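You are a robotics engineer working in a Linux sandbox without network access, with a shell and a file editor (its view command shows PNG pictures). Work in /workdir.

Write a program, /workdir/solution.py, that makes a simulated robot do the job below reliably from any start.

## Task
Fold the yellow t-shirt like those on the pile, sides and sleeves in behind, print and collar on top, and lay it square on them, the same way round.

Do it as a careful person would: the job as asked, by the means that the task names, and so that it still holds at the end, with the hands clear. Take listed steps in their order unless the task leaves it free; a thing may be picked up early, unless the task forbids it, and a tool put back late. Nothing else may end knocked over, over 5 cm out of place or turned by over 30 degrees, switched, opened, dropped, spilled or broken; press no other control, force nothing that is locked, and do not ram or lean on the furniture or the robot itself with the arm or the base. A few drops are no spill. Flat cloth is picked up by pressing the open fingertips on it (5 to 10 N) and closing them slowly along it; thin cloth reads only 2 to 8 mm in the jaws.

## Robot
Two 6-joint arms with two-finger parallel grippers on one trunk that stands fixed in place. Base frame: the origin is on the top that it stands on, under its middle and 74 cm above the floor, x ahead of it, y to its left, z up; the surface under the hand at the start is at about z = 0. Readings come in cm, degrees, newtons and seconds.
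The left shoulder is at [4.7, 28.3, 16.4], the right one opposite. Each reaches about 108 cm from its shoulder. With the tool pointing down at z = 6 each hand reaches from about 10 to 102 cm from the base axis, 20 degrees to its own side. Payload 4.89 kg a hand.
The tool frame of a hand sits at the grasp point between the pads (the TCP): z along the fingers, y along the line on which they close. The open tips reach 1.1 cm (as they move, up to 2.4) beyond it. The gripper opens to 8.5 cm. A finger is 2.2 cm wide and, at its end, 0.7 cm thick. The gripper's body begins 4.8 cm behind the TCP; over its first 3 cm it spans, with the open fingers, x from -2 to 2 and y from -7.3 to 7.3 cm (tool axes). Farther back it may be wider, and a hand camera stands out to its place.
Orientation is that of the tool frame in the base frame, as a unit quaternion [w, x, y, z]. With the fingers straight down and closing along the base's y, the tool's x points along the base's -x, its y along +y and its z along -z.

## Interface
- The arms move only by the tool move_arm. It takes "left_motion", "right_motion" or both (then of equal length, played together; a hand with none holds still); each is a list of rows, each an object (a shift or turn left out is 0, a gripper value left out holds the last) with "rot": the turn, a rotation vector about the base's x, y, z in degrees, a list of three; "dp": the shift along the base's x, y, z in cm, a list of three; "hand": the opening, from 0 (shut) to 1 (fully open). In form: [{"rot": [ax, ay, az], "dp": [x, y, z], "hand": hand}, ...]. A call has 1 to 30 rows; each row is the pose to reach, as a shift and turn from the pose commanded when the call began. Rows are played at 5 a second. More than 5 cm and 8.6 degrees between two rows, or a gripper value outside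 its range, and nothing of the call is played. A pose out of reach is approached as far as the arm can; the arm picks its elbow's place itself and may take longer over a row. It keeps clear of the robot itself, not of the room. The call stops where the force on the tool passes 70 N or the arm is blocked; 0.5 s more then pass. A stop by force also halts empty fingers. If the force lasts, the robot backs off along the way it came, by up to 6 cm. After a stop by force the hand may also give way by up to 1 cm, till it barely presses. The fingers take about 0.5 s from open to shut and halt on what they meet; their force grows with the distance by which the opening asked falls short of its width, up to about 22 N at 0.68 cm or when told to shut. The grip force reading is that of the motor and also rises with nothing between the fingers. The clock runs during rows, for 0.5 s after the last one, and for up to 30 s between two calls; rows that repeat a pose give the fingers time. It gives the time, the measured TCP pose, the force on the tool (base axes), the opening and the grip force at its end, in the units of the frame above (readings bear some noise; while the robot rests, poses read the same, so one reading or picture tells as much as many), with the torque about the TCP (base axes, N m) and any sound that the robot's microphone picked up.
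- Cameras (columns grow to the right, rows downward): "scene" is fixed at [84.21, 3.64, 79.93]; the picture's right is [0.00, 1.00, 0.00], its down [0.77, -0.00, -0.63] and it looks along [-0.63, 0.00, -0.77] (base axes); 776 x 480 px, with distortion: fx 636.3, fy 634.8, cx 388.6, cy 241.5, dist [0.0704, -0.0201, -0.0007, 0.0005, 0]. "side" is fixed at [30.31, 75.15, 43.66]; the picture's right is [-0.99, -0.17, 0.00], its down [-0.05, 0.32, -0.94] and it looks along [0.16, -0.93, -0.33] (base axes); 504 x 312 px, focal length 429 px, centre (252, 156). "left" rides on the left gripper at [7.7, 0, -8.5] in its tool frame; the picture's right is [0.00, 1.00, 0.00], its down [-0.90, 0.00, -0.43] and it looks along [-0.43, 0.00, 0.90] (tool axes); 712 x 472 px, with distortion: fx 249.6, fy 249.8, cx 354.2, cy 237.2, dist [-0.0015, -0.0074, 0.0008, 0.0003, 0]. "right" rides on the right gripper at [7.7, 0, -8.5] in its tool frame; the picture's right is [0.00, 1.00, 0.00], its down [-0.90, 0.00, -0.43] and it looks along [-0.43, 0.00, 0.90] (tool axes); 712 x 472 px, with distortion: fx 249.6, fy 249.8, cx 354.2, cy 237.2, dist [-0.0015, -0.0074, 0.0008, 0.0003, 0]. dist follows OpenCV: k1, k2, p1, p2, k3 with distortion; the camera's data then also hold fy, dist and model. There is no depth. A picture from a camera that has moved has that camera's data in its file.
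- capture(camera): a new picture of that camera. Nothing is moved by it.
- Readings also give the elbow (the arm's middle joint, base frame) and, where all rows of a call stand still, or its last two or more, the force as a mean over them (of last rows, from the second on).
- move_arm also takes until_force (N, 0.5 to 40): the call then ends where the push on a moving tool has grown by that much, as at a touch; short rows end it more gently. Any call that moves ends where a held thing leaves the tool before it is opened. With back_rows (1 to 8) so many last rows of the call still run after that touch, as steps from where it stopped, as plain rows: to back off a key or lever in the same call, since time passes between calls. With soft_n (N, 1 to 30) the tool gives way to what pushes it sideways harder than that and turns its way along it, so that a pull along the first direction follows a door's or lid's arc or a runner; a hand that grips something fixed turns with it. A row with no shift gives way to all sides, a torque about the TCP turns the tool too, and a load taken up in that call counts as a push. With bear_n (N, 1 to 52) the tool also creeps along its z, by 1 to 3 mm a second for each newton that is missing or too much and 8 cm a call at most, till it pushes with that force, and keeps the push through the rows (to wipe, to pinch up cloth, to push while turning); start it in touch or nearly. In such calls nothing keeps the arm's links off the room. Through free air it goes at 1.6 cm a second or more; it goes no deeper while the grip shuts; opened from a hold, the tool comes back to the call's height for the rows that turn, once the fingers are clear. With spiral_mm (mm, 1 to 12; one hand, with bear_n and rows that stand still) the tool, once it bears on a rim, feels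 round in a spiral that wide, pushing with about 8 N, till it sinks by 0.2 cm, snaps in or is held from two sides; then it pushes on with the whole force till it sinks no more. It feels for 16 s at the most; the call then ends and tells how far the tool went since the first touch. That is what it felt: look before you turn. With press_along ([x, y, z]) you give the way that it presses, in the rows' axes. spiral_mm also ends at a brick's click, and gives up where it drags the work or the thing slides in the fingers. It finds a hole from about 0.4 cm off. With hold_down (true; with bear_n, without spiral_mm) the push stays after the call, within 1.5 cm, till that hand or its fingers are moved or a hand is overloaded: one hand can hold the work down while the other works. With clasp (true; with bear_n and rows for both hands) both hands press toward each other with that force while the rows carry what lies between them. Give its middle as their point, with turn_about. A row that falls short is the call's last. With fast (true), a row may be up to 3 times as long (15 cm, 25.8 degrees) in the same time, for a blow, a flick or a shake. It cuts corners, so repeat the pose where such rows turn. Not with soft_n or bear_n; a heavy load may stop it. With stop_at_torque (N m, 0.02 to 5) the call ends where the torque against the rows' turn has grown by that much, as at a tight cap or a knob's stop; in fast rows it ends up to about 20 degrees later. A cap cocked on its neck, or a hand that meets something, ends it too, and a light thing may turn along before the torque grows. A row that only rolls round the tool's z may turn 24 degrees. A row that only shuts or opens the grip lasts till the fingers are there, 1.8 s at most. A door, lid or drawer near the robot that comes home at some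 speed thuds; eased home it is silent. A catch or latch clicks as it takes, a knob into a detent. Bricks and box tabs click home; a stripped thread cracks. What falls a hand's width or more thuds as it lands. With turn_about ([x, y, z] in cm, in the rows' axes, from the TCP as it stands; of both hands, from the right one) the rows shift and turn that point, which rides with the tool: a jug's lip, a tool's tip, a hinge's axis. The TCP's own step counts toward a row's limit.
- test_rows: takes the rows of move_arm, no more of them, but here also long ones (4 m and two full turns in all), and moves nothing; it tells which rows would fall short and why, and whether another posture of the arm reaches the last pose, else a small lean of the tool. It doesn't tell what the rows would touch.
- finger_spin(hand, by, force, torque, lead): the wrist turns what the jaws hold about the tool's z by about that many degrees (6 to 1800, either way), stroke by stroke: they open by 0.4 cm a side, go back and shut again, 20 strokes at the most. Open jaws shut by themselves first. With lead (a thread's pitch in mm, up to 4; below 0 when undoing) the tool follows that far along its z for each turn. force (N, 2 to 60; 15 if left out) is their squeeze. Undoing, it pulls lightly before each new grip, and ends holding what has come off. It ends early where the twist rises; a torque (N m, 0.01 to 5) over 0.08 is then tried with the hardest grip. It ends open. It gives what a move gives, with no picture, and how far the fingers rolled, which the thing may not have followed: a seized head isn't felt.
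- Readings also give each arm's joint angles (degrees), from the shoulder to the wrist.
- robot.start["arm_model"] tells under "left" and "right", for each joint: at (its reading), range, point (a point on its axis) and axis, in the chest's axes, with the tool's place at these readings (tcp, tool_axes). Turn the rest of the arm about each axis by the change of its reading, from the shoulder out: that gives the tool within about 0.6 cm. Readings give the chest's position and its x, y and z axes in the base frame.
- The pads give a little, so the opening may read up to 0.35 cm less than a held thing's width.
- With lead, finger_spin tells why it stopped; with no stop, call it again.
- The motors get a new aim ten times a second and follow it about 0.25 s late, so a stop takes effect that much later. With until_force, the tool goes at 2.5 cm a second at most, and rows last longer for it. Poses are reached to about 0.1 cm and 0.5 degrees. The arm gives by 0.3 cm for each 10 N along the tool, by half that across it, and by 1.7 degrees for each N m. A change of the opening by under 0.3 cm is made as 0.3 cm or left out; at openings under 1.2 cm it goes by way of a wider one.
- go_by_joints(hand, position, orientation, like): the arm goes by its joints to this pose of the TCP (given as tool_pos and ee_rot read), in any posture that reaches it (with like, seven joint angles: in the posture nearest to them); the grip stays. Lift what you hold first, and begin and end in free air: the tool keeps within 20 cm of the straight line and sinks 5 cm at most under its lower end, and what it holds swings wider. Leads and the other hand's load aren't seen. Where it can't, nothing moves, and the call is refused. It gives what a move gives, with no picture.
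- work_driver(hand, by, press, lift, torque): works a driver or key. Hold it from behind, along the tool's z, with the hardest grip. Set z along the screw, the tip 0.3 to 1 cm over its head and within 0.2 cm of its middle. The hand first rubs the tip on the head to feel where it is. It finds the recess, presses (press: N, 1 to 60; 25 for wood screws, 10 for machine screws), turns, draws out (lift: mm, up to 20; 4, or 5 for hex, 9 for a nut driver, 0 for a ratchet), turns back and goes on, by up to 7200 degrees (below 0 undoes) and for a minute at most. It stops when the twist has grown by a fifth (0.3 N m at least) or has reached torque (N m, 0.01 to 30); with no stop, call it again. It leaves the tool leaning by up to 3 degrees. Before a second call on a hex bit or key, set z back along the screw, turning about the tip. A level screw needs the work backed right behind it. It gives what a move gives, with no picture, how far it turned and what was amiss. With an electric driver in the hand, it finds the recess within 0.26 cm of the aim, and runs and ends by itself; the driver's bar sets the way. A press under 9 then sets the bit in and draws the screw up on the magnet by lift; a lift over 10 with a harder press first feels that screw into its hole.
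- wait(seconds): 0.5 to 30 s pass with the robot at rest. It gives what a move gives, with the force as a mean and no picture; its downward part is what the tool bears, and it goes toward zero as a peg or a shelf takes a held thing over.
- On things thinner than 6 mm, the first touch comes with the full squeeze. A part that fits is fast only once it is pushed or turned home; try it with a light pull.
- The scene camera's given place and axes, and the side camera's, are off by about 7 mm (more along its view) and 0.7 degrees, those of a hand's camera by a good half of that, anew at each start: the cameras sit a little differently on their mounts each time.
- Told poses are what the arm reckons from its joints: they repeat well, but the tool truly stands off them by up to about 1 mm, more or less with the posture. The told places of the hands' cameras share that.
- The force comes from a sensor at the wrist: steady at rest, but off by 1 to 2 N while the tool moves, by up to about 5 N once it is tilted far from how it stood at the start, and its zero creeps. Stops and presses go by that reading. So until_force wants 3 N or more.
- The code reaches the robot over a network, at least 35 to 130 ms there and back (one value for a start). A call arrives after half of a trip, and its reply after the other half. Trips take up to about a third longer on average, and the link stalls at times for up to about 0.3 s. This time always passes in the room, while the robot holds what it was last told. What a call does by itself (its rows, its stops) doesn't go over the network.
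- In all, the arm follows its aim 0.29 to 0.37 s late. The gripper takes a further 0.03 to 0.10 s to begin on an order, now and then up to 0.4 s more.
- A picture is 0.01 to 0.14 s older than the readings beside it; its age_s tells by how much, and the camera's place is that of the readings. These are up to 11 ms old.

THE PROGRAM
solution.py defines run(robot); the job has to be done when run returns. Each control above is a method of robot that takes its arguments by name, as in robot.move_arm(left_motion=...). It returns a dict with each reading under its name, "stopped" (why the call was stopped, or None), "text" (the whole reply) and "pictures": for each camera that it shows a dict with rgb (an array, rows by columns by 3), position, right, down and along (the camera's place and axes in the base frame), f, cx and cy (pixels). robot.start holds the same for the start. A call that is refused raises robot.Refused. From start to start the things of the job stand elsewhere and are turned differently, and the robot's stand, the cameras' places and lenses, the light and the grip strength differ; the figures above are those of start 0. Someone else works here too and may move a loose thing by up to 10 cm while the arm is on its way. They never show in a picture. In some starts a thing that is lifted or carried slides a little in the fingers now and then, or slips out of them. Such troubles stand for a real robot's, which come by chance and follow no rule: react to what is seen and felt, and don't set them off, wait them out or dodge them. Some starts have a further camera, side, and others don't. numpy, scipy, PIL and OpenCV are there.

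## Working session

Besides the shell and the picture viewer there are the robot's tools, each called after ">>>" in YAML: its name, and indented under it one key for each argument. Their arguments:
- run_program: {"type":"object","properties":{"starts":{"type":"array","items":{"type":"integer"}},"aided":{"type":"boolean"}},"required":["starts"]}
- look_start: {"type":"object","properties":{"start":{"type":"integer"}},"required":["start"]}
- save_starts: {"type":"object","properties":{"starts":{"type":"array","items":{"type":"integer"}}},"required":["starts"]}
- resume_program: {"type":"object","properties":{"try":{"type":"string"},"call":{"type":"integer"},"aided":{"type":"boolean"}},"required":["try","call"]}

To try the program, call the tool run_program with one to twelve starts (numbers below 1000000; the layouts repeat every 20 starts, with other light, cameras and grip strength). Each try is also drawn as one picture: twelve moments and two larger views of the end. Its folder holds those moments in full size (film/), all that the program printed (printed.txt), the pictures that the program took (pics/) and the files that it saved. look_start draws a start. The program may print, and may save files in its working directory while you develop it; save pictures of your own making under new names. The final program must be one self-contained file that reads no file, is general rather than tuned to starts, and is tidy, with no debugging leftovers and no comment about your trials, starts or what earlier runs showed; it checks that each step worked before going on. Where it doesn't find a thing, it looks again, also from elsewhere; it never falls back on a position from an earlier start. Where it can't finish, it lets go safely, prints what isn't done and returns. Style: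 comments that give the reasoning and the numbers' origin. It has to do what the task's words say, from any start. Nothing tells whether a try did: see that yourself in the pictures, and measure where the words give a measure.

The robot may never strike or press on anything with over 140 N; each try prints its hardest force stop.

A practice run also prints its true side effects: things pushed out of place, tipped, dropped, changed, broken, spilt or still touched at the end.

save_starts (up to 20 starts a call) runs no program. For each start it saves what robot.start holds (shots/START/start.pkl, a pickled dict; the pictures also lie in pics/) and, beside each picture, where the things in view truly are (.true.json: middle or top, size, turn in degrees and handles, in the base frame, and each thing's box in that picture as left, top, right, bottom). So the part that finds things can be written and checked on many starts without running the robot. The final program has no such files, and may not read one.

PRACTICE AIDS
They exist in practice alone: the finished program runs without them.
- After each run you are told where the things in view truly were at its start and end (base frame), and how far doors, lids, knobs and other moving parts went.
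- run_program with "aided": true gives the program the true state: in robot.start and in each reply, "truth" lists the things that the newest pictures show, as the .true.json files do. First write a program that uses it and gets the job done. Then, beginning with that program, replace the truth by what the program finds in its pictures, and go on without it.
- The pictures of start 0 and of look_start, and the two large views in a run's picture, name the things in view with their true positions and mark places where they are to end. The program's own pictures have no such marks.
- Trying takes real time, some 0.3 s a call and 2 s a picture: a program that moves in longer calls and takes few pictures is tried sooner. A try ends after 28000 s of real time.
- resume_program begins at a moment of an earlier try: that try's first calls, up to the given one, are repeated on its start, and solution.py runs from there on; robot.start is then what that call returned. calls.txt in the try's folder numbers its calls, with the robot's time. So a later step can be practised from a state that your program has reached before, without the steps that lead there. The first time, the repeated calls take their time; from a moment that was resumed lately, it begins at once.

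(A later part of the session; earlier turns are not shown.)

```bash
cd /workdir && ls && ls dev && wc -l dev/*.py && cat dev/core.py
```

```text
__pycache__
dev
dev_bak1
pics
runs
shots
solution.py
start0
c2.py
col.py
core.py
devlib.py
dv.py
e1.py
e10.py
e2.py
e3.py
e4.py
e5.py
e6.py
e7.py
e8.py
e9.py
f1.py
f2.py
f3.py
fake.py
fin.py
fk.sh
g1.py
g2.py
g3.py
job.py
lay.py
lib0.py
mk.sh
model.py
mont.py
p1.py
p2.py
p3.py
piles.py
r1.py
r2.py
see.py
seq.py
t1.py
t10.py
t11.py
t12.py
t13.py
t14.py
t15.py
t16.py
t17.py
t18.py
t2.py
t3.py
t4.py
t5.py
t6.py
t7.py
t8.py
t9.py
top.py
vis.py
    18 dev/c2.py
    13 dev/col.py
   371 dev/core.py
    33 dev/devlib.py
    61 dev/dv.py
    25 dev/e1.py
    19 dev/e10.py
    35 dev/e2.py
    41 dev/e3.py
    14 dev/e4.py
     9 dev/e5.py
    14 dev/e6.py
    22 dev/e7.py
    17 dev/e8.py
    26 dev/e9.py
    56 dev/f1.py
    68 dev/f2.py
    87 dev/f3.py
    68 dev/fake.py
    11 dev/fin.py
   100 dev/g1.py
    42 dev/g2.py
    77 dev/g3.py
   456 dev/job.py
    11 dev/lay.py
   107 dev/lib0.py
     3 dev/model.py
    10 dev/mont.py
     9 dev/p1.py
    16 dev/p2.py
    22 dev/p3.py
     1 dev/piles.py
    15 dev/r1.py
    11 dev/r2.py
   381 dev/see.py
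    11 dev/seq.py
    15 dev/t1.py
    10 dev/t10.py
    13 dev/t11.py
    11 dev/t12.py
    19 dev/t13.py
    18 dev/t14.py
    28 dev/t15.py
    16 dev/t16.py
    13 dev/t17.py
    40 dev/t18.py
    22 dev/t2.py
    10 dev/t3.py
    22 dev/t4.py
    12 dev/t5.py
    16 dev/t6.py
     8 dev/t7.py
    16 dev/t8.py
     5 dev/t9.py
    13 dev/top.py
    24 dev/vis.py
  2611 total
"""Folds the t-shirt that lies face down on the table, and lays it on the pile.

The sides and sleeves are folded in, then the hem up to the shoulders. That bundle is
turned over, so that print and collar are on top, and carried level onto the pile. Each
step begins with a look from the right hand's camera, which also checks the step before.
Where the arms lack room for a step, the cloth is first slid over the table.
Lengths are in cm and angles in degrees, in the base frame.
"""
import itertools
from collections import namedtuple

import cv2
import numpy as np
from scipy import ndimage
from scipy.optimize import minimize
from scipy.spatial.transform import Rotation

HANDS = ('left', 'right')
SIDE = {'left': 1, 'right': -1}


class Trouble(Exception):
    """A step that can't be done or didn't work."""


class Slip(Trouble):
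    """The cloth has left the fingers."""


# ---------------------------------------------------------------- plane geometry

def sind(angle):
    return np.sin(np.radians(angle))


def cosd(angle):
    return np.cos(np.radians(angle))


def unit(angle):
    return np.array([cosd(angle), sind(angle)])


def heading(d):
    return np.degrees(np.arctan2(d[1], d[0]))


def wrap(angle):
    return (angle + 180) % 360 - 180


class Frame:
    """Axes on the table: u toward a shirt's collar, v to the left of that."""

    def __init__(self, origin, yaw):
        self.origin, self.yaw = np.array(origin[:2], float), float(yaw)
        self.u, self.v = unit(yaw), unit(yaw + 90)

    def __call__(self, u, v):
        return self.origin + np.multiply.outer(u, self.u) + np.multiply.outer(v, self.v)

    def local(self, xy):
        d = np.asarray(xy)[..., :2] - self.origin
        return np.stack([d @ self.u, d @ self.v], -1)

    def moved(self, u=0., v=0., turn=0.):
        return Frame(self(u, v), self.yaw + turn)

    def toward(self, other, share):
        return Frame(self.origin + share * (other.origin - self.origin),
                     self.yaw + share * wrap(other.yaw - self.yaw))


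# ---------------------------------------------------------------- hand poses
# A pose is seven numbers: the place of the shut fingertips (x, y, z), the yaw (the
# jaws close across it and the camera sits behind it), the lean (where the fingers
# point away from straight down, x and y in degrees) and the opening.

TIP = 2.4        # the shut fingertips reach this far beyond the TCP
JAWS = 8.52      # the full opening
Z, YAW, LEAN, OPENING = 2, 3, slice(4, 6), 6
DOWN = Rotation.from_quat([0, 1, 0, 0])


def pose(xy, z, yaw, lean=(0., 0.), opening=0.):
    return np.array([xy[0], xy[1], z, yaw, lean[0], lean[1], opening], float)


def altered(p, shift=(0., 0.), rise=0., **values):
    q = p + np.r_[shift, rise, 0, 0, 0, 0]
    for name, value in values.items():
        q[{'z': Z, 'yaw': YAW, 'lean': LEAN, 'opening': OPENING}[name]] = value
    return q


def turn_of(p):
    zero = np.zeros_like(p[..., 0])
    lean = Rotation.from_rotvec(np.stack([p[..., 5], -p[..., 4], zero], -1), degrees=True)
    return lean * Rotation.from_rotvec(np.stack([zero, zero, p[..., YAW]], -1), degrees=True) * DOWN


def tcp_of(p):
    return p[..., :3] - turn_of(p).apply([0, 0, TIP])


def rows_through(ways, step):
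    """Cuts the hands' waypoints into rows of equal count, within the limits of a row."""
    rows = {hand: [] for hand in ways}
    for k in range(1, len(next(iter(ways.values())))):
        legs = {hand: (way[k - 1], way[k]) for hand, way in ways.items()}
        count = max(max(np.linalg.norm(b[:3] - a[:3]) / step,
                        np.hypot(b[YAW] - a[YAW], np.linalg.norm(b[LEAN] - a[LEAN])) / 7.5,
                        abs(b[OPENING] - a[OPENING]) / 3, 1) for a, b in legs.values())
        for hand, (a, b) in legs.items():
            rows[hand].extend(np.linspace(a, b, int(np.ceil(count - 1e-6)) + 1)[1:])
    return {hand: np.array(r) for hand, r in rows.items()}


# ---------------------------------------------------------------- room for the arms

class Arm:
    """One arm, elbow up, as a chain of balls (x, y, z, radius).

    Its lengths come from the arm model; its thickness is taken from the pictures, and
    is about that with which the robot itself reckons.
    """

    # The hand in its tool frame: body, wrist, camera and the box opposite.
    HAND = np.array([[0, 0, -8.5, 3.8], [0, 0, -12, 4.2], [0, 0, -16, 4.4], [0, 0, -20, 4.2],
                     [0, 0, -24, 4.3], [0, 0, -26.5, 4.3], [7.7, 0, -8.8, 2.3], [5, 0, -11, 1.3],
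                     [-3.3, 0, -9.5, 2.0], [-3.3, 0, -12, 2.0]])
    # One finger: y when shut, y gained per cm of opening, z, radius.
    FINGER = np.array([[0.1, 0.5, 1.2, 1.2], [0.8, 0.5, -1.3, 1.3], [2.7, 0.3, -4.6, 2.1],
                       [4.0, 0.14, -7.0, 2.1]])

    def __init__(self, model, chest):
        point = np.array(model['point']) + chest
        self.base = point[0]
        radial = point[6] - point[5]
        across = unit(heading(radial) + 90)
        self.shoulder_out = (point[1] - point[0])[:2] @ across
        self.wrist_out = (point[5] - point[0])[:2] @ across
        self.upper = np.hypot((point[3] - point[1])[:2] @ unit(heading(radial)), point[3][2] - point[1][2])
        self.fore = np.linalg.norm(point[4] - point[3])
        self.link = np.linalg.norm(radial[:2])
        self.tool = point[5][2] - (model['tcp'][2] + chest[2])
        self.spin_limit = model['range'][6][1]

    def posture(self, poses):
        """Balls of the hand, the forearm and the rest; the spare reach; the last joint's angle."""
        axes = turn_of(poses).as_matrix()
        tcp = poses[:, :3] - TIP * axes[:, :, 2]
        wrist = tcp - self.tool * axes[:, :, 2]
        away = (wrist - self.base)[:, :2]
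        far = np.linalg.norm(away, axis=1)
        swing = np.arctan2(away[:, 1], away[:, 0]) - np.arcsin(np.clip(self.wrist_out / far, -1, 1))
        radial = np.c_[np.cos(swing), np.sin(swing), 0 * swing]
        across = np.c_[-np.sin(swing), np.cos(swing), 0 * swing]
        link = np.cross(axes[:, :, 2], across)
        link /= np.linalg.norm(link, axis=1)[:, None]
        knee = wrist - self.link * link
        end = knee - self.wrist_out * across
        out, up = np.sum((end - self.base) * radial, 1), end[:, 2] - self.base[2]
        span = np.hypot(out, up)
        rise = np.arctan2(up, out) + np.arccos(np.clip(
            (self.upper ** 2 + span ** 2 - self.fore ** 2) / (2 * self.upper * span), -1, 1))
        elbow = self.base + self.upper * (np.cos(rise)[:, None] * radial + np.outer(np.sin(rise), [0, 0, 1]))
        # Folded to under 15.5 cm, the wrist meets the upper arm.
        spare = np.minimum.reduce([self.upper + self.fore - 1 - span, span - 15.5, far - abs(self.wrist_out) - 2])
        spin = np.arctan2(-np.sum(link * axes[:, :, 1], 1), -np.sum(link * axes[:, :, 0], 1))

        def chain(a, b, count, radius):
            t = np.linspace(0, 1, count)[None, :, None]
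            return np.dstack([a[:, None] + t * (b - a)[:, None], np.full((len(a), count), radius)])

        local = np.tile(self.HAND, (len(poses), 1, 1))
        for sign in (1, -1):
            finger = np.tile(self.FINGER, (len(poses), 1, 1))
            finger[:, :, 1] = sign * (finger[:, :, 0] + finger[:, :, 1] * poses[:, OPENING, None])
            finger[:, :, 0] = 0
            local = np.hstack([local, finger])
        hand = np.dstack([tcp[:, None] + local[:, :, :3] @ axes.transpose(0, 2, 1), local[:, :, 3]])
        foot, side = self.base + 0 * tcp, self.shoulder_out * across
        forearm = np.hstack([chain(elbow + 1.1 * side, elbow, 4, 6.0), chain(elbow, end, 10, 4.2),
                             chain(end - 0.1 * (knee - end), knee, 4, 4.2), chain(knee - 2 * link, wrist, 4, 4.3)])
        root = np.hstack([chain(foot * [1, 1, 0.1], foot, 4, 7.0), chain(foot, foot + 1.1 * side, 4, 7.4),
                          chain(foot + side, elbow + side, 9, 5.4)])
        return hand, forearm, root, spare, np.degrees(np.unwrap(spin))

    def spin_room(self, spin):
        """What the last joint has left along a way, with 4 degrees counted as a cm."""
        return (self.spin_limit - 3 - abs(spin).max()) / 4


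def gap(a, b):
    """The least distance between two sets of balls, which are compared row by row."""
    d = np.linalg.norm(a[:, :, None, :3] - b[:, None, :, :3], axis=-1)
    return (d - a[:, :, None, 3] - b[:, None, :, 3]).min()


def find_way(start, goal, nearby, free, dice):
    """Grows a tree of free legs from each end, at random, till the two can be joined."""
    if free(start, goal):
        return [start, goal]
    trees = [[start]], [[goal]]
    for turn in range(4000):
        mine, theirs = trees[turn % 2], trees[1 - turn % 2]
        branch = mine[dice.integers(len(mine))]
        target = theirs[dice.integers(len(theirs))][-1]
        stop = nearby(branch[-1] + dice.choice([0, 0, 0.3, 0.6]) * (target - branch[-1]))
        if not free(branch[-1], stop):
            continue
        mine.append(branch + [stop])
        other = min(theirs, key=lambda b: np.linalg.norm(b[-1] - stop))
        if free(stop, other[-1]):
            way = other + mine[-1][::-1] if turn % 2 else mine[-1] + other[::-1]
            needed = [0]
            while needed[-1] < len(way) - 1:
                needed.append(next(k for k in range(len(way) - 1, 0, -1)
                                   if k == needed[-1] + 1 or free(way[needed[-1]], way[k])))
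            return [way[k] for k in needed]
    raise Trouble('there is no free way for the arms')


# The robot's camera mast between the arms, measured in the side pictures: its foot,
# the plate on that, and the pole, which leans back.
MAST = np.array([[[0, 0, 1.5, 5.3], [0, 0, 5, 4.2]] + [[x, 0, 9.5, 3.2] for x in (-8.5, -5, -1.5, 2, 5.2)]
                 + [[-0.24 * (z - 10), 0, z, 2.2] for z in range(13, 85, 3)]])
HOVER = 12.      # fingertips this high clear the pile with a shirt on it
SAFETY = 1.      # room that doesn't count, for the errors of this model


class Arms:
    """Moves the two hands, and tells how much room they have."""

    def __init__(self, robot):
        self.robot, self.reading = robot, robot.start
        chest = np.array(robot.start['chest position'])
        self.arm = {hand: Arm(robot.start['arm_model'][hand], chest) for hand in HANDS}
        self.wall = None     # its outward direction and its distance
        self.pile = None
        self.asked = {hand: self.width(hand) for hand in HANDS}
        self.dice = np.random.default_rng(0)

    def now(self, hand):
        w, x, y, z = self.reading[hand + '_ee_rot']
        turn = Rotation.from_quat([x, y, z, w])
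        along = turn.apply([0, 0, 1])
        lean = np.degrees(np.arccos(min(1, -along[2]))) * unit(heading(along))
        upright = turn_of(pose((0, 0), 0, 0, lean)).inv() * turn
        tip = np.array(self.reading[hand + '_tool_pos']) + TIP * along
        return pose(tip, tip[2], -heading(upright.apply([1, 0, 0])), lean, self.asked[hand])

    def width(self, hand):
        return self.reading[hand + '_grip_width']

    def push(self, hand):
        return self.reading[hand + '_ft_force'][2]

    def room(self, rows, loaded=False):
        """The least room along these rows of poses. A hand left out isn't counted."""
        gaps, arms, roots = [], [], []
        for hand, poses in rows.items():
            poses = np.atleast_2d(poses)
            tool, forearm, root, spare, spin = self.arm[hand].posture(poses)
            moving = np.hstack([tool, forearm])
            arms.append(np.hstack([moving, root]))
            roots.append(root)
            gaps += [spare.min() + SAFETY, self.arm[hand].spin_room(spin) + SAFETY, gap(tool, root),
                     gap(arms[-1], MAST), (forearm[..., 2] - forearm[..., 3]).min()]
            if self.wall:
                gaps.append((self.wall[1] - moving[..., :2] @ self.wall[0] - moving[..., 3]).min())
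            if self.pile:
                beside = moving[poses[:, Z] < self.pile.top]      # fingertips above it may touch it
                gaps.append(np.min(self.pile.distance(beside[..., :3]) - beside[..., 3], initial=99) + SAFETY)
        if len(arms) == 2:
            gaps.append(gap(*arms))
        if loaded:      # the bundle, which sags between the hands
            load = (rows['left'] + rows['right'])[:, None, :4] / 2 * [1, 1, 1, 0] + [0, 0, -3, 7]
            gaps += [gap(load, balls) for balls in roots + [MAST]]
        return min(gaps) - SAFETY

    def motions(self, rows):
        """Rows of poses as the robot takes them."""
        motions = {}
        for hand, poses in rows.items():
            here = self.now(hand)
            shifts = tcp_of(poses) - tcp_of(here)
            turns = (turn_of(poses) * turn_of(here).inv()).as_rotvec(degrees=True)
            motions[hand + '_motion'] = [
                {'dp': shift.tolist(), 'rot': turn.tolist(), 'hand': float(np.clip(p[OPENING] / JAWS, 0, 1))}
                for shift, turn, p in zip(shifts, turns, poses)]
        return motions

    def allowed(self, ways):
        """Whether the robot, by its own reckoning, can follow these ways from where it is."""
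        rows = {hand: way[np.linspace(0, len(way) - 1, 30).round().astype(int)] for hand, way in ways.items()}
        return 'fall short' not in self.robot.test_rows(**self.motions(rows))['text']

    def move(self, ways, step=4., **options):
        """Takes the hands through their waypoints, and checks that they got there."""
        ways = {hand: np.atleast_2d(way) for hand, way in ways.items()}
        for hand, way in ways.items():
            here = self.now(hand)
            ways[hand] = np.vstack([altered(here, yaw=way[0, YAW] - self.yaw_change(hand, here, way[0])), way])
        rows = rows_through(ways, step)
        count = len(next(iter(rows.values())))
        for part in np.array_split(np.arange(count), int(np.ceil(count / 30))):
            aims = {hand: poses[part] for hand, poses in rows.items()}
            self.reading = self.robot.move_arm(**self.motions(aims), **options)
            self.asked.update({hand: poses[-1, OPENING] for hand, poses in aims.items()})
            stopped = self.reading['stopped']
            if stopped:
                raise (Slip if 'held thing' in stopped else Trouble)('a move was stopped: ' + stopped)
            for hand, poses in aims.items():
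                if np.linalg.norm(self.now(hand)[:2] - poses[-1, :2]) > 1.5:
                    raise Trouble(f'the {hand} hand fell short')

    def yaw_change(self, hand, a, b):
        """The turn from one yaw to another, the way round that the last joint allows."""
        short = wrap(b[YAW] - a[YAW])
        spin = self.arm[hand].posture(np.linspace(a, altered(b, yaw=a[YAW] + short), 12))[4]
        return short - 360 * np.sign(short) * (abs(spin[-1]) > 180)

    def through(self, stops):
        """Each hand's way through these pairs of poses, with the yaw running on without jumps."""
        ways = {}
        for hand, poses in zip(HANDS, np.swapaxes(stops, 0, 1)):
            way = [poses[0]]
            for p in poses[1:]:
                way.append(altered(p, yaw=way[-1][YAW] + self.yaw_change(hand, way[-1], p)))
            ways[hand] = np.array(way)
        return ways

    def travel(self, goals):
        """Takes both hands through free air: up, across and down to their goals."""
        ends = [np.array([altered(p, z=max(p[Z], HOVER)) for p in pair])
                for pair in ([self.now(hand) for hand in HANDS], [goals[hand] for hand in HANDS])]
        need = min(2., *(self.room(dict(zip(HANDS, pair))) - 0.3 for pair in ends))

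        def free(a, b):
            return self.room(rows_through(self.through([a, b]), 4.)) >= need

        def nearby(pair):
            pair = pair + self.dice.normal(0, [12, 12, 8, 25, 10, 10, 0], (2, 7)) * self.dice.random((2, 1))
            pair[:, Z] = np.clip(pair[:, Z], 16, 50)
            pair[:, LEAN] *= self.dice.uniform(0.5, 1)
            return pair

        ways = self.through(find_way(*ends, nearby, free, self.dice))
        self.move({hand: np.vstack([way, altered(way[-1], z=goals[hand][Z])]) for hand, way in ways.items()}, 4.5)


ENOUGH = 2.      # room that covers the errors of seeing and of sliding the cloth
# Places for the left hand while the right one works alone.
ASIDE = [pose(xy, 22, 0, opening=3) for xy in ((28, 36), (22, 50), (40, 42))]


def roomiest(options, room, enough=ENOUGH):
    """The first of the options with enough room, or else the one with the most; and that room.

    room also gets the most found so far, so that it can give up early.
    """
    best, most = None, -SAFETY
    for option in options:
        left = room(option, most)
        if left > most:
            best, most = option, left
        if most >= enough:
            break
    return best, most
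```

```bash
cd /workdir && cat dev/see.py
```

```text
# ---------------------------------------------------------------- reading the pictures

def pixels(picture, points):
    """Column and row of points in a picture; far outside it for those it can't show."""
    d = points - np.array(picture['position'])
    depth = np.maximum(d @ np.array(picture['along']), 1e-6)
    x, y = d @ np.array(picture['right']) / depth, d @ np.array(picture['down']) / depth
    r2 = x * x + y * y
    seen = r2 < 3.2      # beyond the picture's corners the lens formula folds back
    r2 = np.where(seen, r2, 0)
    k1, k2, p1, p2, k3 = picture.get('dist', [0] * 5)
    grow = 1 + k1 * r2 + k2 * r2 ** 2 + k3 * r2 ** 3
    column = picture['f'] * (x * grow + 2 * p1 * x * y + p2 * (r2 + 2 * x * x)) + picture['cx']
    row = picture.get('fy', picture['f']) * (y * grow + p1 * (r2 + 2 * y * y) + 2 * p2 * x * y) + picture['cy']
    return np.where(seen, column, -99).astype('f4'), np.where(seen, row, -99).astype('f4')


class TopView:
    """A picture laid onto a level plane, as a grid of yellow cloth and of teal table.

    Colours are taken as shares of the brightness, so that shadows don't count. What is
    neither (an arm, the print, anything outside the picture) counts for nothing. By
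    default the grid covers all that the hands reach.
    """

    def __init__(self, picture, z=0.3, centre=(30, 0), reach=80, cell=0.8):
        self.cell, self.z, self.eye = cell, z, np.array(picture['position'])
        steps = np.arange(-reach, reach, cell)
        self.xy = np.dstack(np.meshgrid(centre[0] + steps, centre[1] + steps, indexing='ij'))
        places = pixels(picture, np.dstack([self.xy, np.full(self.xy.shape[:2], z)]))
        rgb = cv2.remap(cv2.GaussianBlur(picture['rgb'], (0, 0), 0.8), *places, cv2.INTER_LINEAR).astype('f4')
        self.lit = rgb.sum(2) > 110
        r, g, b = (rgb / (rgb.sum(2, keepdims=True) + 1)).transpose(2, 0, 1)
        # In glare the yellow burns out to white, while the table still lacks red.
        burnt = rgb[..., :2].min(2) > 240
        self.cloth = self.lit & (r - b > 0.09) & (g - b > 0.11) & (abs(g - r + 0.07) < 0.12) | burnt
        # g + b - 2r is 0.18 or more on the table (less in glare), 0.11 at most on the grey-green wall.
        least = np.interp(rgb[..., 1], [190, 245], [0.145, 0.05])
        self.table = self.lit & ~burnt & (g + b - 2 * r > least) & (b - r > least / 5) & (b - g < 0.06)
        # b - g is -0.14 or less on plain yellow, and near or over 0 on the flowers.
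        self.printed = self.lit & ~burnt & (b - g > -0.08)
        self.vote = self.cloth.astype('f4') - self.table

    def sample(self, grid, xy):
        return ndimage.map_coordinates(grid, ((xy - self.xy[0, 0]) / self.cell).T, order=1)

    def erase(self, cloth, margin):
        """Leaves out another piece of cloth, which is seen at its own height."""
        eye = self.eye[:2]
        seen = eye + (cloth.frame(*cloth.rim[0].T) - eye) * (self.eye[2] - self.z) / (self.eye[2] - cloth.top)
        shape = np.zeros(self.cloth.shape, 'u1')
        cv2.fillPoly(shape, [np.int32((seen - self.xy[0, 0])[:, ::-1] / self.cell + 0.5)], 1)
        if shape.any():
            self.cloth &= ndimage.distance_transform_edt(shape == 0) * self.cell > margin

    def patches(self):
        """The patches of cloth of a hand's size or more, with their prints filled in."""
        solid = ndimage.binary_fill_holes(ndimage.binary_closing(self.cloth, iterations=2))
        labels, count = ndimage.label(ndimage.binary_opening(solid, iterations=2))
        areas = np.bincount(labels.ravel()) * self.cell ** 2
        return [labels == k for k in range(1, count + 1) if areas[k] > 60]

    def on_table(self, patch):
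        """The share of a patch's rim that is seen to border on the table."""
        ring = ndimage.binary_dilation(patch, iterations=5) & ~ndimage.binary_dilation(patch, iterations=3)
        return self.table[ring].sum() / max(ring.sum(), 1)


def rim_of(corners):
    """Points 1 cm apart round a polygon that runs anticlockwise, and their outward directions."""
    points = np.vstack([np.linspace(a, b, int(np.linalg.norm(b - a)) or 1, endpoint=False)
                        for a, b in zip(corners, np.roll(corners, -1, 0))])
    along = np.roll(points, -1, 0) - np.roll(points, 1, 0)
    return np.array([points, along[:, ::-1] * [1, -1] / np.linalg.norm(along, axis=1)[:, None]])


# The left half of the flat shirt's outline (u from its middle, v): hem, armpit, the
# sleeve's two corners, shoulder, collar. Measured in the hand pictures.
HEM, BODY = -20., 15.05
HALF_SHIRT = np.array([[HEM, BODY], [3.4, 15.1], [1.6, 18.8], [10.3, 24.0], [16.2, 12.7], [19.5, 5.0], [18.5, 2.0]])
SHIRT = np.vstack([HALF_SHIRT * [1, -1], HALF_SHIRT[::-1]])


class Shirt:
    """The spread shirt, as it is or with its left side folded in along v = fold."""

    length, top = -2 * HEM, 0.3

    def __init__(self, frame, fold=None):
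        self.frame, self.sides = frame, (fold or BODY, BODY)
        self.rim = self.cut_edges = rim_of(SHIRT)
        if fold:
            # Where the fold really lies varies, so only the other edges tell the shirt's place.
            self.cut_edges = self.rim[:, self.rim[0, :, 1] < fold - 2]
            over = self.rim[0, :, 1] > fold
            self.rim[0, over, 1], self.rim[1, over] = fold + 0.3, (0, 1)


def contrast(view, votes, frame, rim, width):
    """At each point of a rim: 1 with cloth inside and table outside, 0 where it isn't seen."""
    points, outward = rim
    inside, outside = (view.sample(votes, frame(*(points + s * width * outward).T)) for s in (-1, 1))
    return (inside - outside) / 2


def fit_rim(views, frame, rim, blurs, stretch=0.):
    """Shifts and turns a rim till it lies on the cloth's edge, from coarse to fine.

    Gives its frame and its scale, which is free to change only with some stretch.
    """
    scale = 1.
    for blur in blurs:
        votes = [cv2.GaussianBlur(view.vote, (0, 0), blur / view.cell) for view in views]

        def placed(x):
            return frame.moved(x[0], x[1], 3 * x[2]), scale + stretch * x[3]

        def misfit(x):
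            at, size = placed(x)
            return -sum(contrast(view, v, at, (size * rim[0], rim[1]), blur).sum() for view, v in zip(views, votes))

        frame, scale = placed(minimize(misfit, np.zeros(4), method='Nelder-Mead', options={
            'initial_simplex': blur * np.eye(5, 4, -1), 'xatol': 0.02, 'fatol': 0.02}).x)
    return frame, scale


def agreement(views, frame, rim, slack):
    """The shares of a rim that the views confirm, and that they deny."""
    points, outward = rim
    confirmed = np.any([contrast(view, view.vote, frame, rim, slack) > 0.9 for view in views], axis=0)
    denied = np.any([(view.sample(view.vote, frame(*(points - slack * outward).T)) < -0.9)
                     | (view.sample(view.vote, frame(*(points + slack * outward).T)) > 0.9)
                     for view in views], axis=0)
    return confirmed.mean(), (denied & ~confirmed).mean()


def search_shirt(views):
    """The place and turn at which the flat shirt's shape covers most cloth and least table."""
    votes = np.clip(sum(view.vote for view in views), -1, 1)
    cell = views[0].cell
    half = int(32 / cell)
    best = (-np.inf, None)
    for yaw in range(-180, 180, 6):
        shape = np.zeros((2 * half + 1, 2 * half + 1), 'f4')
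        cv2.fillPoly(shape, [np.int32(Frame((0, 0), yaw)(*SHIRT.T)[:, ::-1] / cell + half + 0.5)], 1)
        score = cv2.filter2D(votes, -1, shape, borderType=cv2.BORDER_CONSTANT)
        at = np.unravel_index(score.argmax(), score.shape)
        if score[at] > best[0]:
            best = (score[at], Frame(views[0].xy[at], yaw))
    return best[1]


def find_wall(views):
    """The wall stands at the table's far edge: the line ahead with table before it and none behind."""
    table = np.any([ndimage.binary_opening(view.table, iterations=2) for view in views], axis=0)
    if not table.any():
        raise Trouble("the table isn't in sight")
    labels, _ = ndimage.label(table | np.any([view.cloth for view in views], axis=0))
    table &= labels == np.bincount(labels[table]).argmax()
    other = np.any([view.lit & ~view.table & ~view.cloth for view in views], axis=0) & ~table
    edge = views[0].xy[table & ndimage.binary_dilation(other, iterations=2)]
    best = (0, None)
    for angle in range(-60, 61):
        distance = np.percentile(views[0].xy[table] @ unit(angle), 99.8)
        support = np.sum(abs(edge @ unit(angle) - distance + 0.5) < 1.5) / distance ** 2
        if distance > 30 and support > best[0]:
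            best = (support, (unit(angle), distance))
    return best[1]


class Box:
    """The rectangle of folded cloth: a strip, a bundle or the pile. Its frame lies in its middle."""

    def __init__(self, view, patch, yaw):
        # Four times the direction of an edge is the same for all four sides.
        soft = cv2.GaussianBlur(patch.astype('f4'), (0, 0), 0.8 / view.cell)
        slope = np.gradient(soft, axis=0) + 1j * np.gradient(soft, axis=1)
        turn = np.degrees(np.angle(np.sum(slope ** 4 * np.exp(-4j * np.radians(yaw))))) / 4
        frame = Frame(view.xy[patch].mean(0), yaw + turn)
        points = frame.local(view.xy[patch])
        low, high = np.zeros(2), np.zeros(2)
        for axis in (0, 1):
            # Each side lies at the median of the ends of the middle slices.
            cuts = np.linspace(*np.percentile(points[:, 1 - axis], [12, 88]), 12)
            slices = [points[abs(points[:, 1 - axis] - cut) < 0.4, axis] for cut in cuts]
            low[axis], high[axis] = np.median([(s.min(), s.max()) for s in slices if len(s)], axis=0)
        self.frame, self.top = frame.moved(*(low + high) / 2), view.z
        self.length, self.width = high - low
        beyond = np.maximum(low - points, points - high).max(1)
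        self.stray = np.sort(beyond)[-int(0.5 / view.cell ** 2)]      # the outermost half cm2 is noise
        self.fill = np.sum(beyond <= 0) * view.cell ** 2 / (self.length * self.width)
        self.in_sight = view.on_table(patch)
        flowers = view.xy[ndimage.binary_opening(view.printed & ndimage.binary_erosion(patch, iterations=5),
                                                 iterations=2)]
        self.face_up = len(flowers) * view.cell ** 2 > 5      # they cover 11 to 20 cm2
        if self.face_up:
            self.face_collar(flowers)

    def face_collar(self, flowers):
        """Turns the frame to the collar: the row of flowers runs across, below the middle."""
        def fit(turn):
            u, v = self.frame.moved(turn=turn).local(flowers).T
            return v.std() - u.std() - u.mean()

        turn = max((0, 90, 180, -90), key=fit)
        self.frame = Frame(self.frame.origin, wrap(self.frame.yaw + turn))
        if turn % 180:
            self.length, self.width = self.width, self.length

    @property
    def sides(self):
        return self.width / 2, self.width / 2

    @property
    def rim(self):
        return rim_of(np.array([[1, 1], [-1, 1], [-1, -1], [1, -1]]) * [self.length / 2, self.width / 2])

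    def distance(self, points):
        """How far points in space are from the box."""
        beyond = np.concatenate([abs(self.frame.local(points)) - [self.length / 2, self.width / 2],
                                 points[..., 2:] - self.top], -1)
        return np.linalg.norm(np.maximum(beyond, 0), axis=-1)


# ---------------------------------------------------------------- looking

# What folded cloth looks like: the height of its edge, its least and greatest length,
# and whether the print shows. The lengths leave 3 cm or more round the usual ones.
Form = namedtuple('Form', 'name top shortest longest face_up')
STRIP = Form('strip', 0.7, 34, 42, False)
BUNDLE = Form('folded shirt', 1.5, 16, 24, False)
TURNED = Form('turned shirt', 2., 14.5, 23, True)
PILE = Form('pile', 4.1, 14, 26, True)
LAYER = 2.       # the thickness of a folded shirt; the pile shows two of them


class Eyes:
    """Finds the cloth, mostly with the right hand's camera, and remembers where the table is free."""

    def __init__(self, arms):
        self.arms, self.error = arms, np.zeros(3)
        self.pictures, self.free = [], False
        for camera in ('scene',) + HANDS:
            self.keep(arms.robot.start['pictures'][camera])

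    def keep(self, picture):
        self.pictures.append(picture)
        self.overview = TopView(picture)
        self.free = self.free | self.overview.table | self.overview.cloth
        self.clearance = ndimage.distance_transform_edt(ndimage.binary_closing(self.free)) * self.overview.cell
        return picture

    def floor_room(self, xy):
        """How far these places are from the pile, the table's edges and what else stands on it."""
        return min(self.overview.sample(self.clearance, xy).min(),
                   self.arms.pile.distance(np.c_[xy, np.zeros(len(xy))]).min())

    def pictures_from(self, *cameras):
        # The arm follows its aim late, and a picture is older than the readings beside it.
        self.arms.reading = self.arms.robot.wait(seconds=0.5)
        pictures = [dict(self.arms.robot.capture(camera=camera)['pictures'][camera]) for camera in cameras]
        for camera, picture in zip(cameras, pictures):
            if camera == 'right':
                picture['position'] = picture['position'] - self.level_axes(picture) @ self.error
        return pictures

    @staticmethod
    def level_axes(picture):
        return Rotation.from_euler('z', heading(picture['right']), degrees=True).as_matrix()

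    def look_down(self, centre, yaw, height, back=0):
        """A picture from this high over a place, or this far back from it, or as near as there is room."""
        def view_poses():
            for away, turn in itertools.product((back, back + 10, back + 20), (0, 30, -30, 60, -60, 90, -90, 135, -135, 180)):
                # The camera sits 7.7 beside and 10.9 behind the tips; they stay at the picture's lower edge.
                way, lean = unit(yaw + turn), np.degrees(np.arctan2(away, height)) - 8
                right = pose(centre + (7.7 * cosd(lean) + 10.9 * sind(lean) - away) * way,
                             height - 10.9 * cosd(lean) + 7.7 * sind(lean), yaw + turn, lean * way, JAWS)
                yield from ({'left': left, 'right': right} for left in ASIDE)

        goals, _ = roomiest(view_poses(), lambda poses, _: self.arms.room(poses))
        if goals is None:
            raise Trouble('there is no room to look')
        self.arms.travel(goals)
        return self.keep(self.pictures_from('right')[0])

    def look_outs(self):
        """The pictures at hand first, and then new ones from over the table, place by place."""
        yield list(self.pictures)
        for centre in ((35, 0), (32, -36), (30, 30), (-5, -15), (5, -60)):
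            try:
                yield [self.look_down(np.array(centre), 0, 46.), *self.pictures_from('scene')]
            except Trouble:
                continue

    def find_shirt(self):
        rim = rim_of(SHIRT)
        for pictures in self.look_outs():
            views = [TopView(picture) for picture in pictures]
            frame, _ = fit_rim(views, search_shirt(views), rim, (2.5, 1.))
            confirmed, denied = agreement(views, frame, rim, 2.)
            if confirmed > 0.35 and denied < 0.15:
                return frame
        raise Trouble('no spread shirt is in sight')

    def see_shirt(self, frame, fold=None, turn=0):
        """The shirt that is expected here. Glare and the arms hide other parts from another place."""
        for more, back in ((0, 0), (40, 12), (-40, 12)):
            picture = self.look_down(frame.origin, frame.yaw + turn + more, 46., back)
            views = [TopView(picture, Shirt.top, frame.origin, 42, 0.25)]
            frame, _ = fit_rim(views, frame, Shirt(frame, fold).cut_edges, (5., 2.5, 1., 0.3))
            shirt = Shirt(frame, fold)
            confirmed, denied = agreement(views, frame, shirt.rim, 1.5)
            if confirmed > 0.6 and denied < 0.15:
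                return shirt
        raise Trouble("the shirt doesn't lie as it should")

    def calibrate(self, frame):
        """Measures how far the right camera is off its told place, by two looks at the flat shirt.

        Its sideways error turns with the hand, and its error in height changes the shirt's size.
        """
        origins, axes, heights = [], [], []
        for turn in (-90, 90):
            frame = self.see_shirt(frame, turn=turn).frame
            view = TopView(self.pictures[-1], Shirt.top, frame.origin, 42, 0.25)
            frame, scale = fit_rim([view], frame, rim_of(SHIRT), (0.6, 0.3), 0.04)
            origins.append(view.eye[:2] + (frame.origin - view.eye[:2]) / scale)
            axes.append(self.level_axes(self.pictures[-1])[:2, :2])
            heights.append(view.eye[2] * (1 - 1 / scale))
        change = axes[0] - axes[1]      # the 0.05 leaves the error at 0 where the looks hardly differ
        sideways = np.linalg.solve(change.T @ change + 0.05 * np.eye(2), change.T @ (origins[0] - origins[1]))
        self.error = np.clip(np.r_[sideways, np.mean(heights)], -1.3, 1.3)
        return frame

    def see_box(self, frame, form, other=None):
        """The folded cloth that is expected here, by the clearest of up to three looks."""
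        boxes = []
        for more, back in ((0, 0), (40, 12), (-40, 12), (0, 0)):
            picture = self.look_down(frame.origin, wrap(2 * frame.yaw) / 2 + more, max(36., form.longest + 4), back)
            view = TopView(picture, form.top, frame.origin, 34, 0.2)
            if other:
                view.erase(other, 1.)
            patches = view.patches()
            if not patches:
                continue
            box = Box(view, min(patches, key=lambda p: np.linalg.norm(view.xy[p].mean(0) - frame.origin)), frame.yaw)
            if (form.shortest < box.length < form.longest and 13 < box.width < 23 and box.face_up == form.face_up
                    and box.fill > 0.8 and box.in_sight > 0.5):
                # Seen from the side, its thickness would add to its outline.
                if box.fill > 0.92 and box.in_sight > 0.75 and np.linalg.norm(box.frame.origin - frame.origin) < 5:
                    return box
                boxes.append(box)
                frame = box.frame
        if not boxes:
            raise Trouble(f"the {form.name} doesn't look as it should")
        return max(boxes, key=lambda box: box.fill + box.in_sight)

    def find_pile(self, shirt):
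        for pictures in self.look_outs():
            places = []
            for picture in pictures:
                view = TopView(picture, PILE.top, cell=0.5)
                view.erase(shirt, 3.)
                places += [(view.on_table(patch), view.xy[patch].mean(0)) for patch in view.patches()]
            for in_sight, place in sorted(places, key=lambda found: -found[0])[:2]:
                try:
                    if in_sight > 0.3:
                        return self.see_box(Frame(place, 0), PILE, shirt)
                except Trouble:
                    continue
        raise Trouble('no pile is in sight')

    def moved_away(self, cloth):
        """Whether the hands' cameras show bare table where the cloth should lie."""
        points, outward = cloth.rim
        inside = cloth.frame(*(points - 2 * outward).T)
        views = [TopView(picture, 0., cloth.frame.origin, 32, 0.4) for picture in self.pictures_from(*HANDS)]
        return np.mean(np.min([view.sample(view.vote, inside) for view in views], axis=0) < -0.9) > 0.12
```

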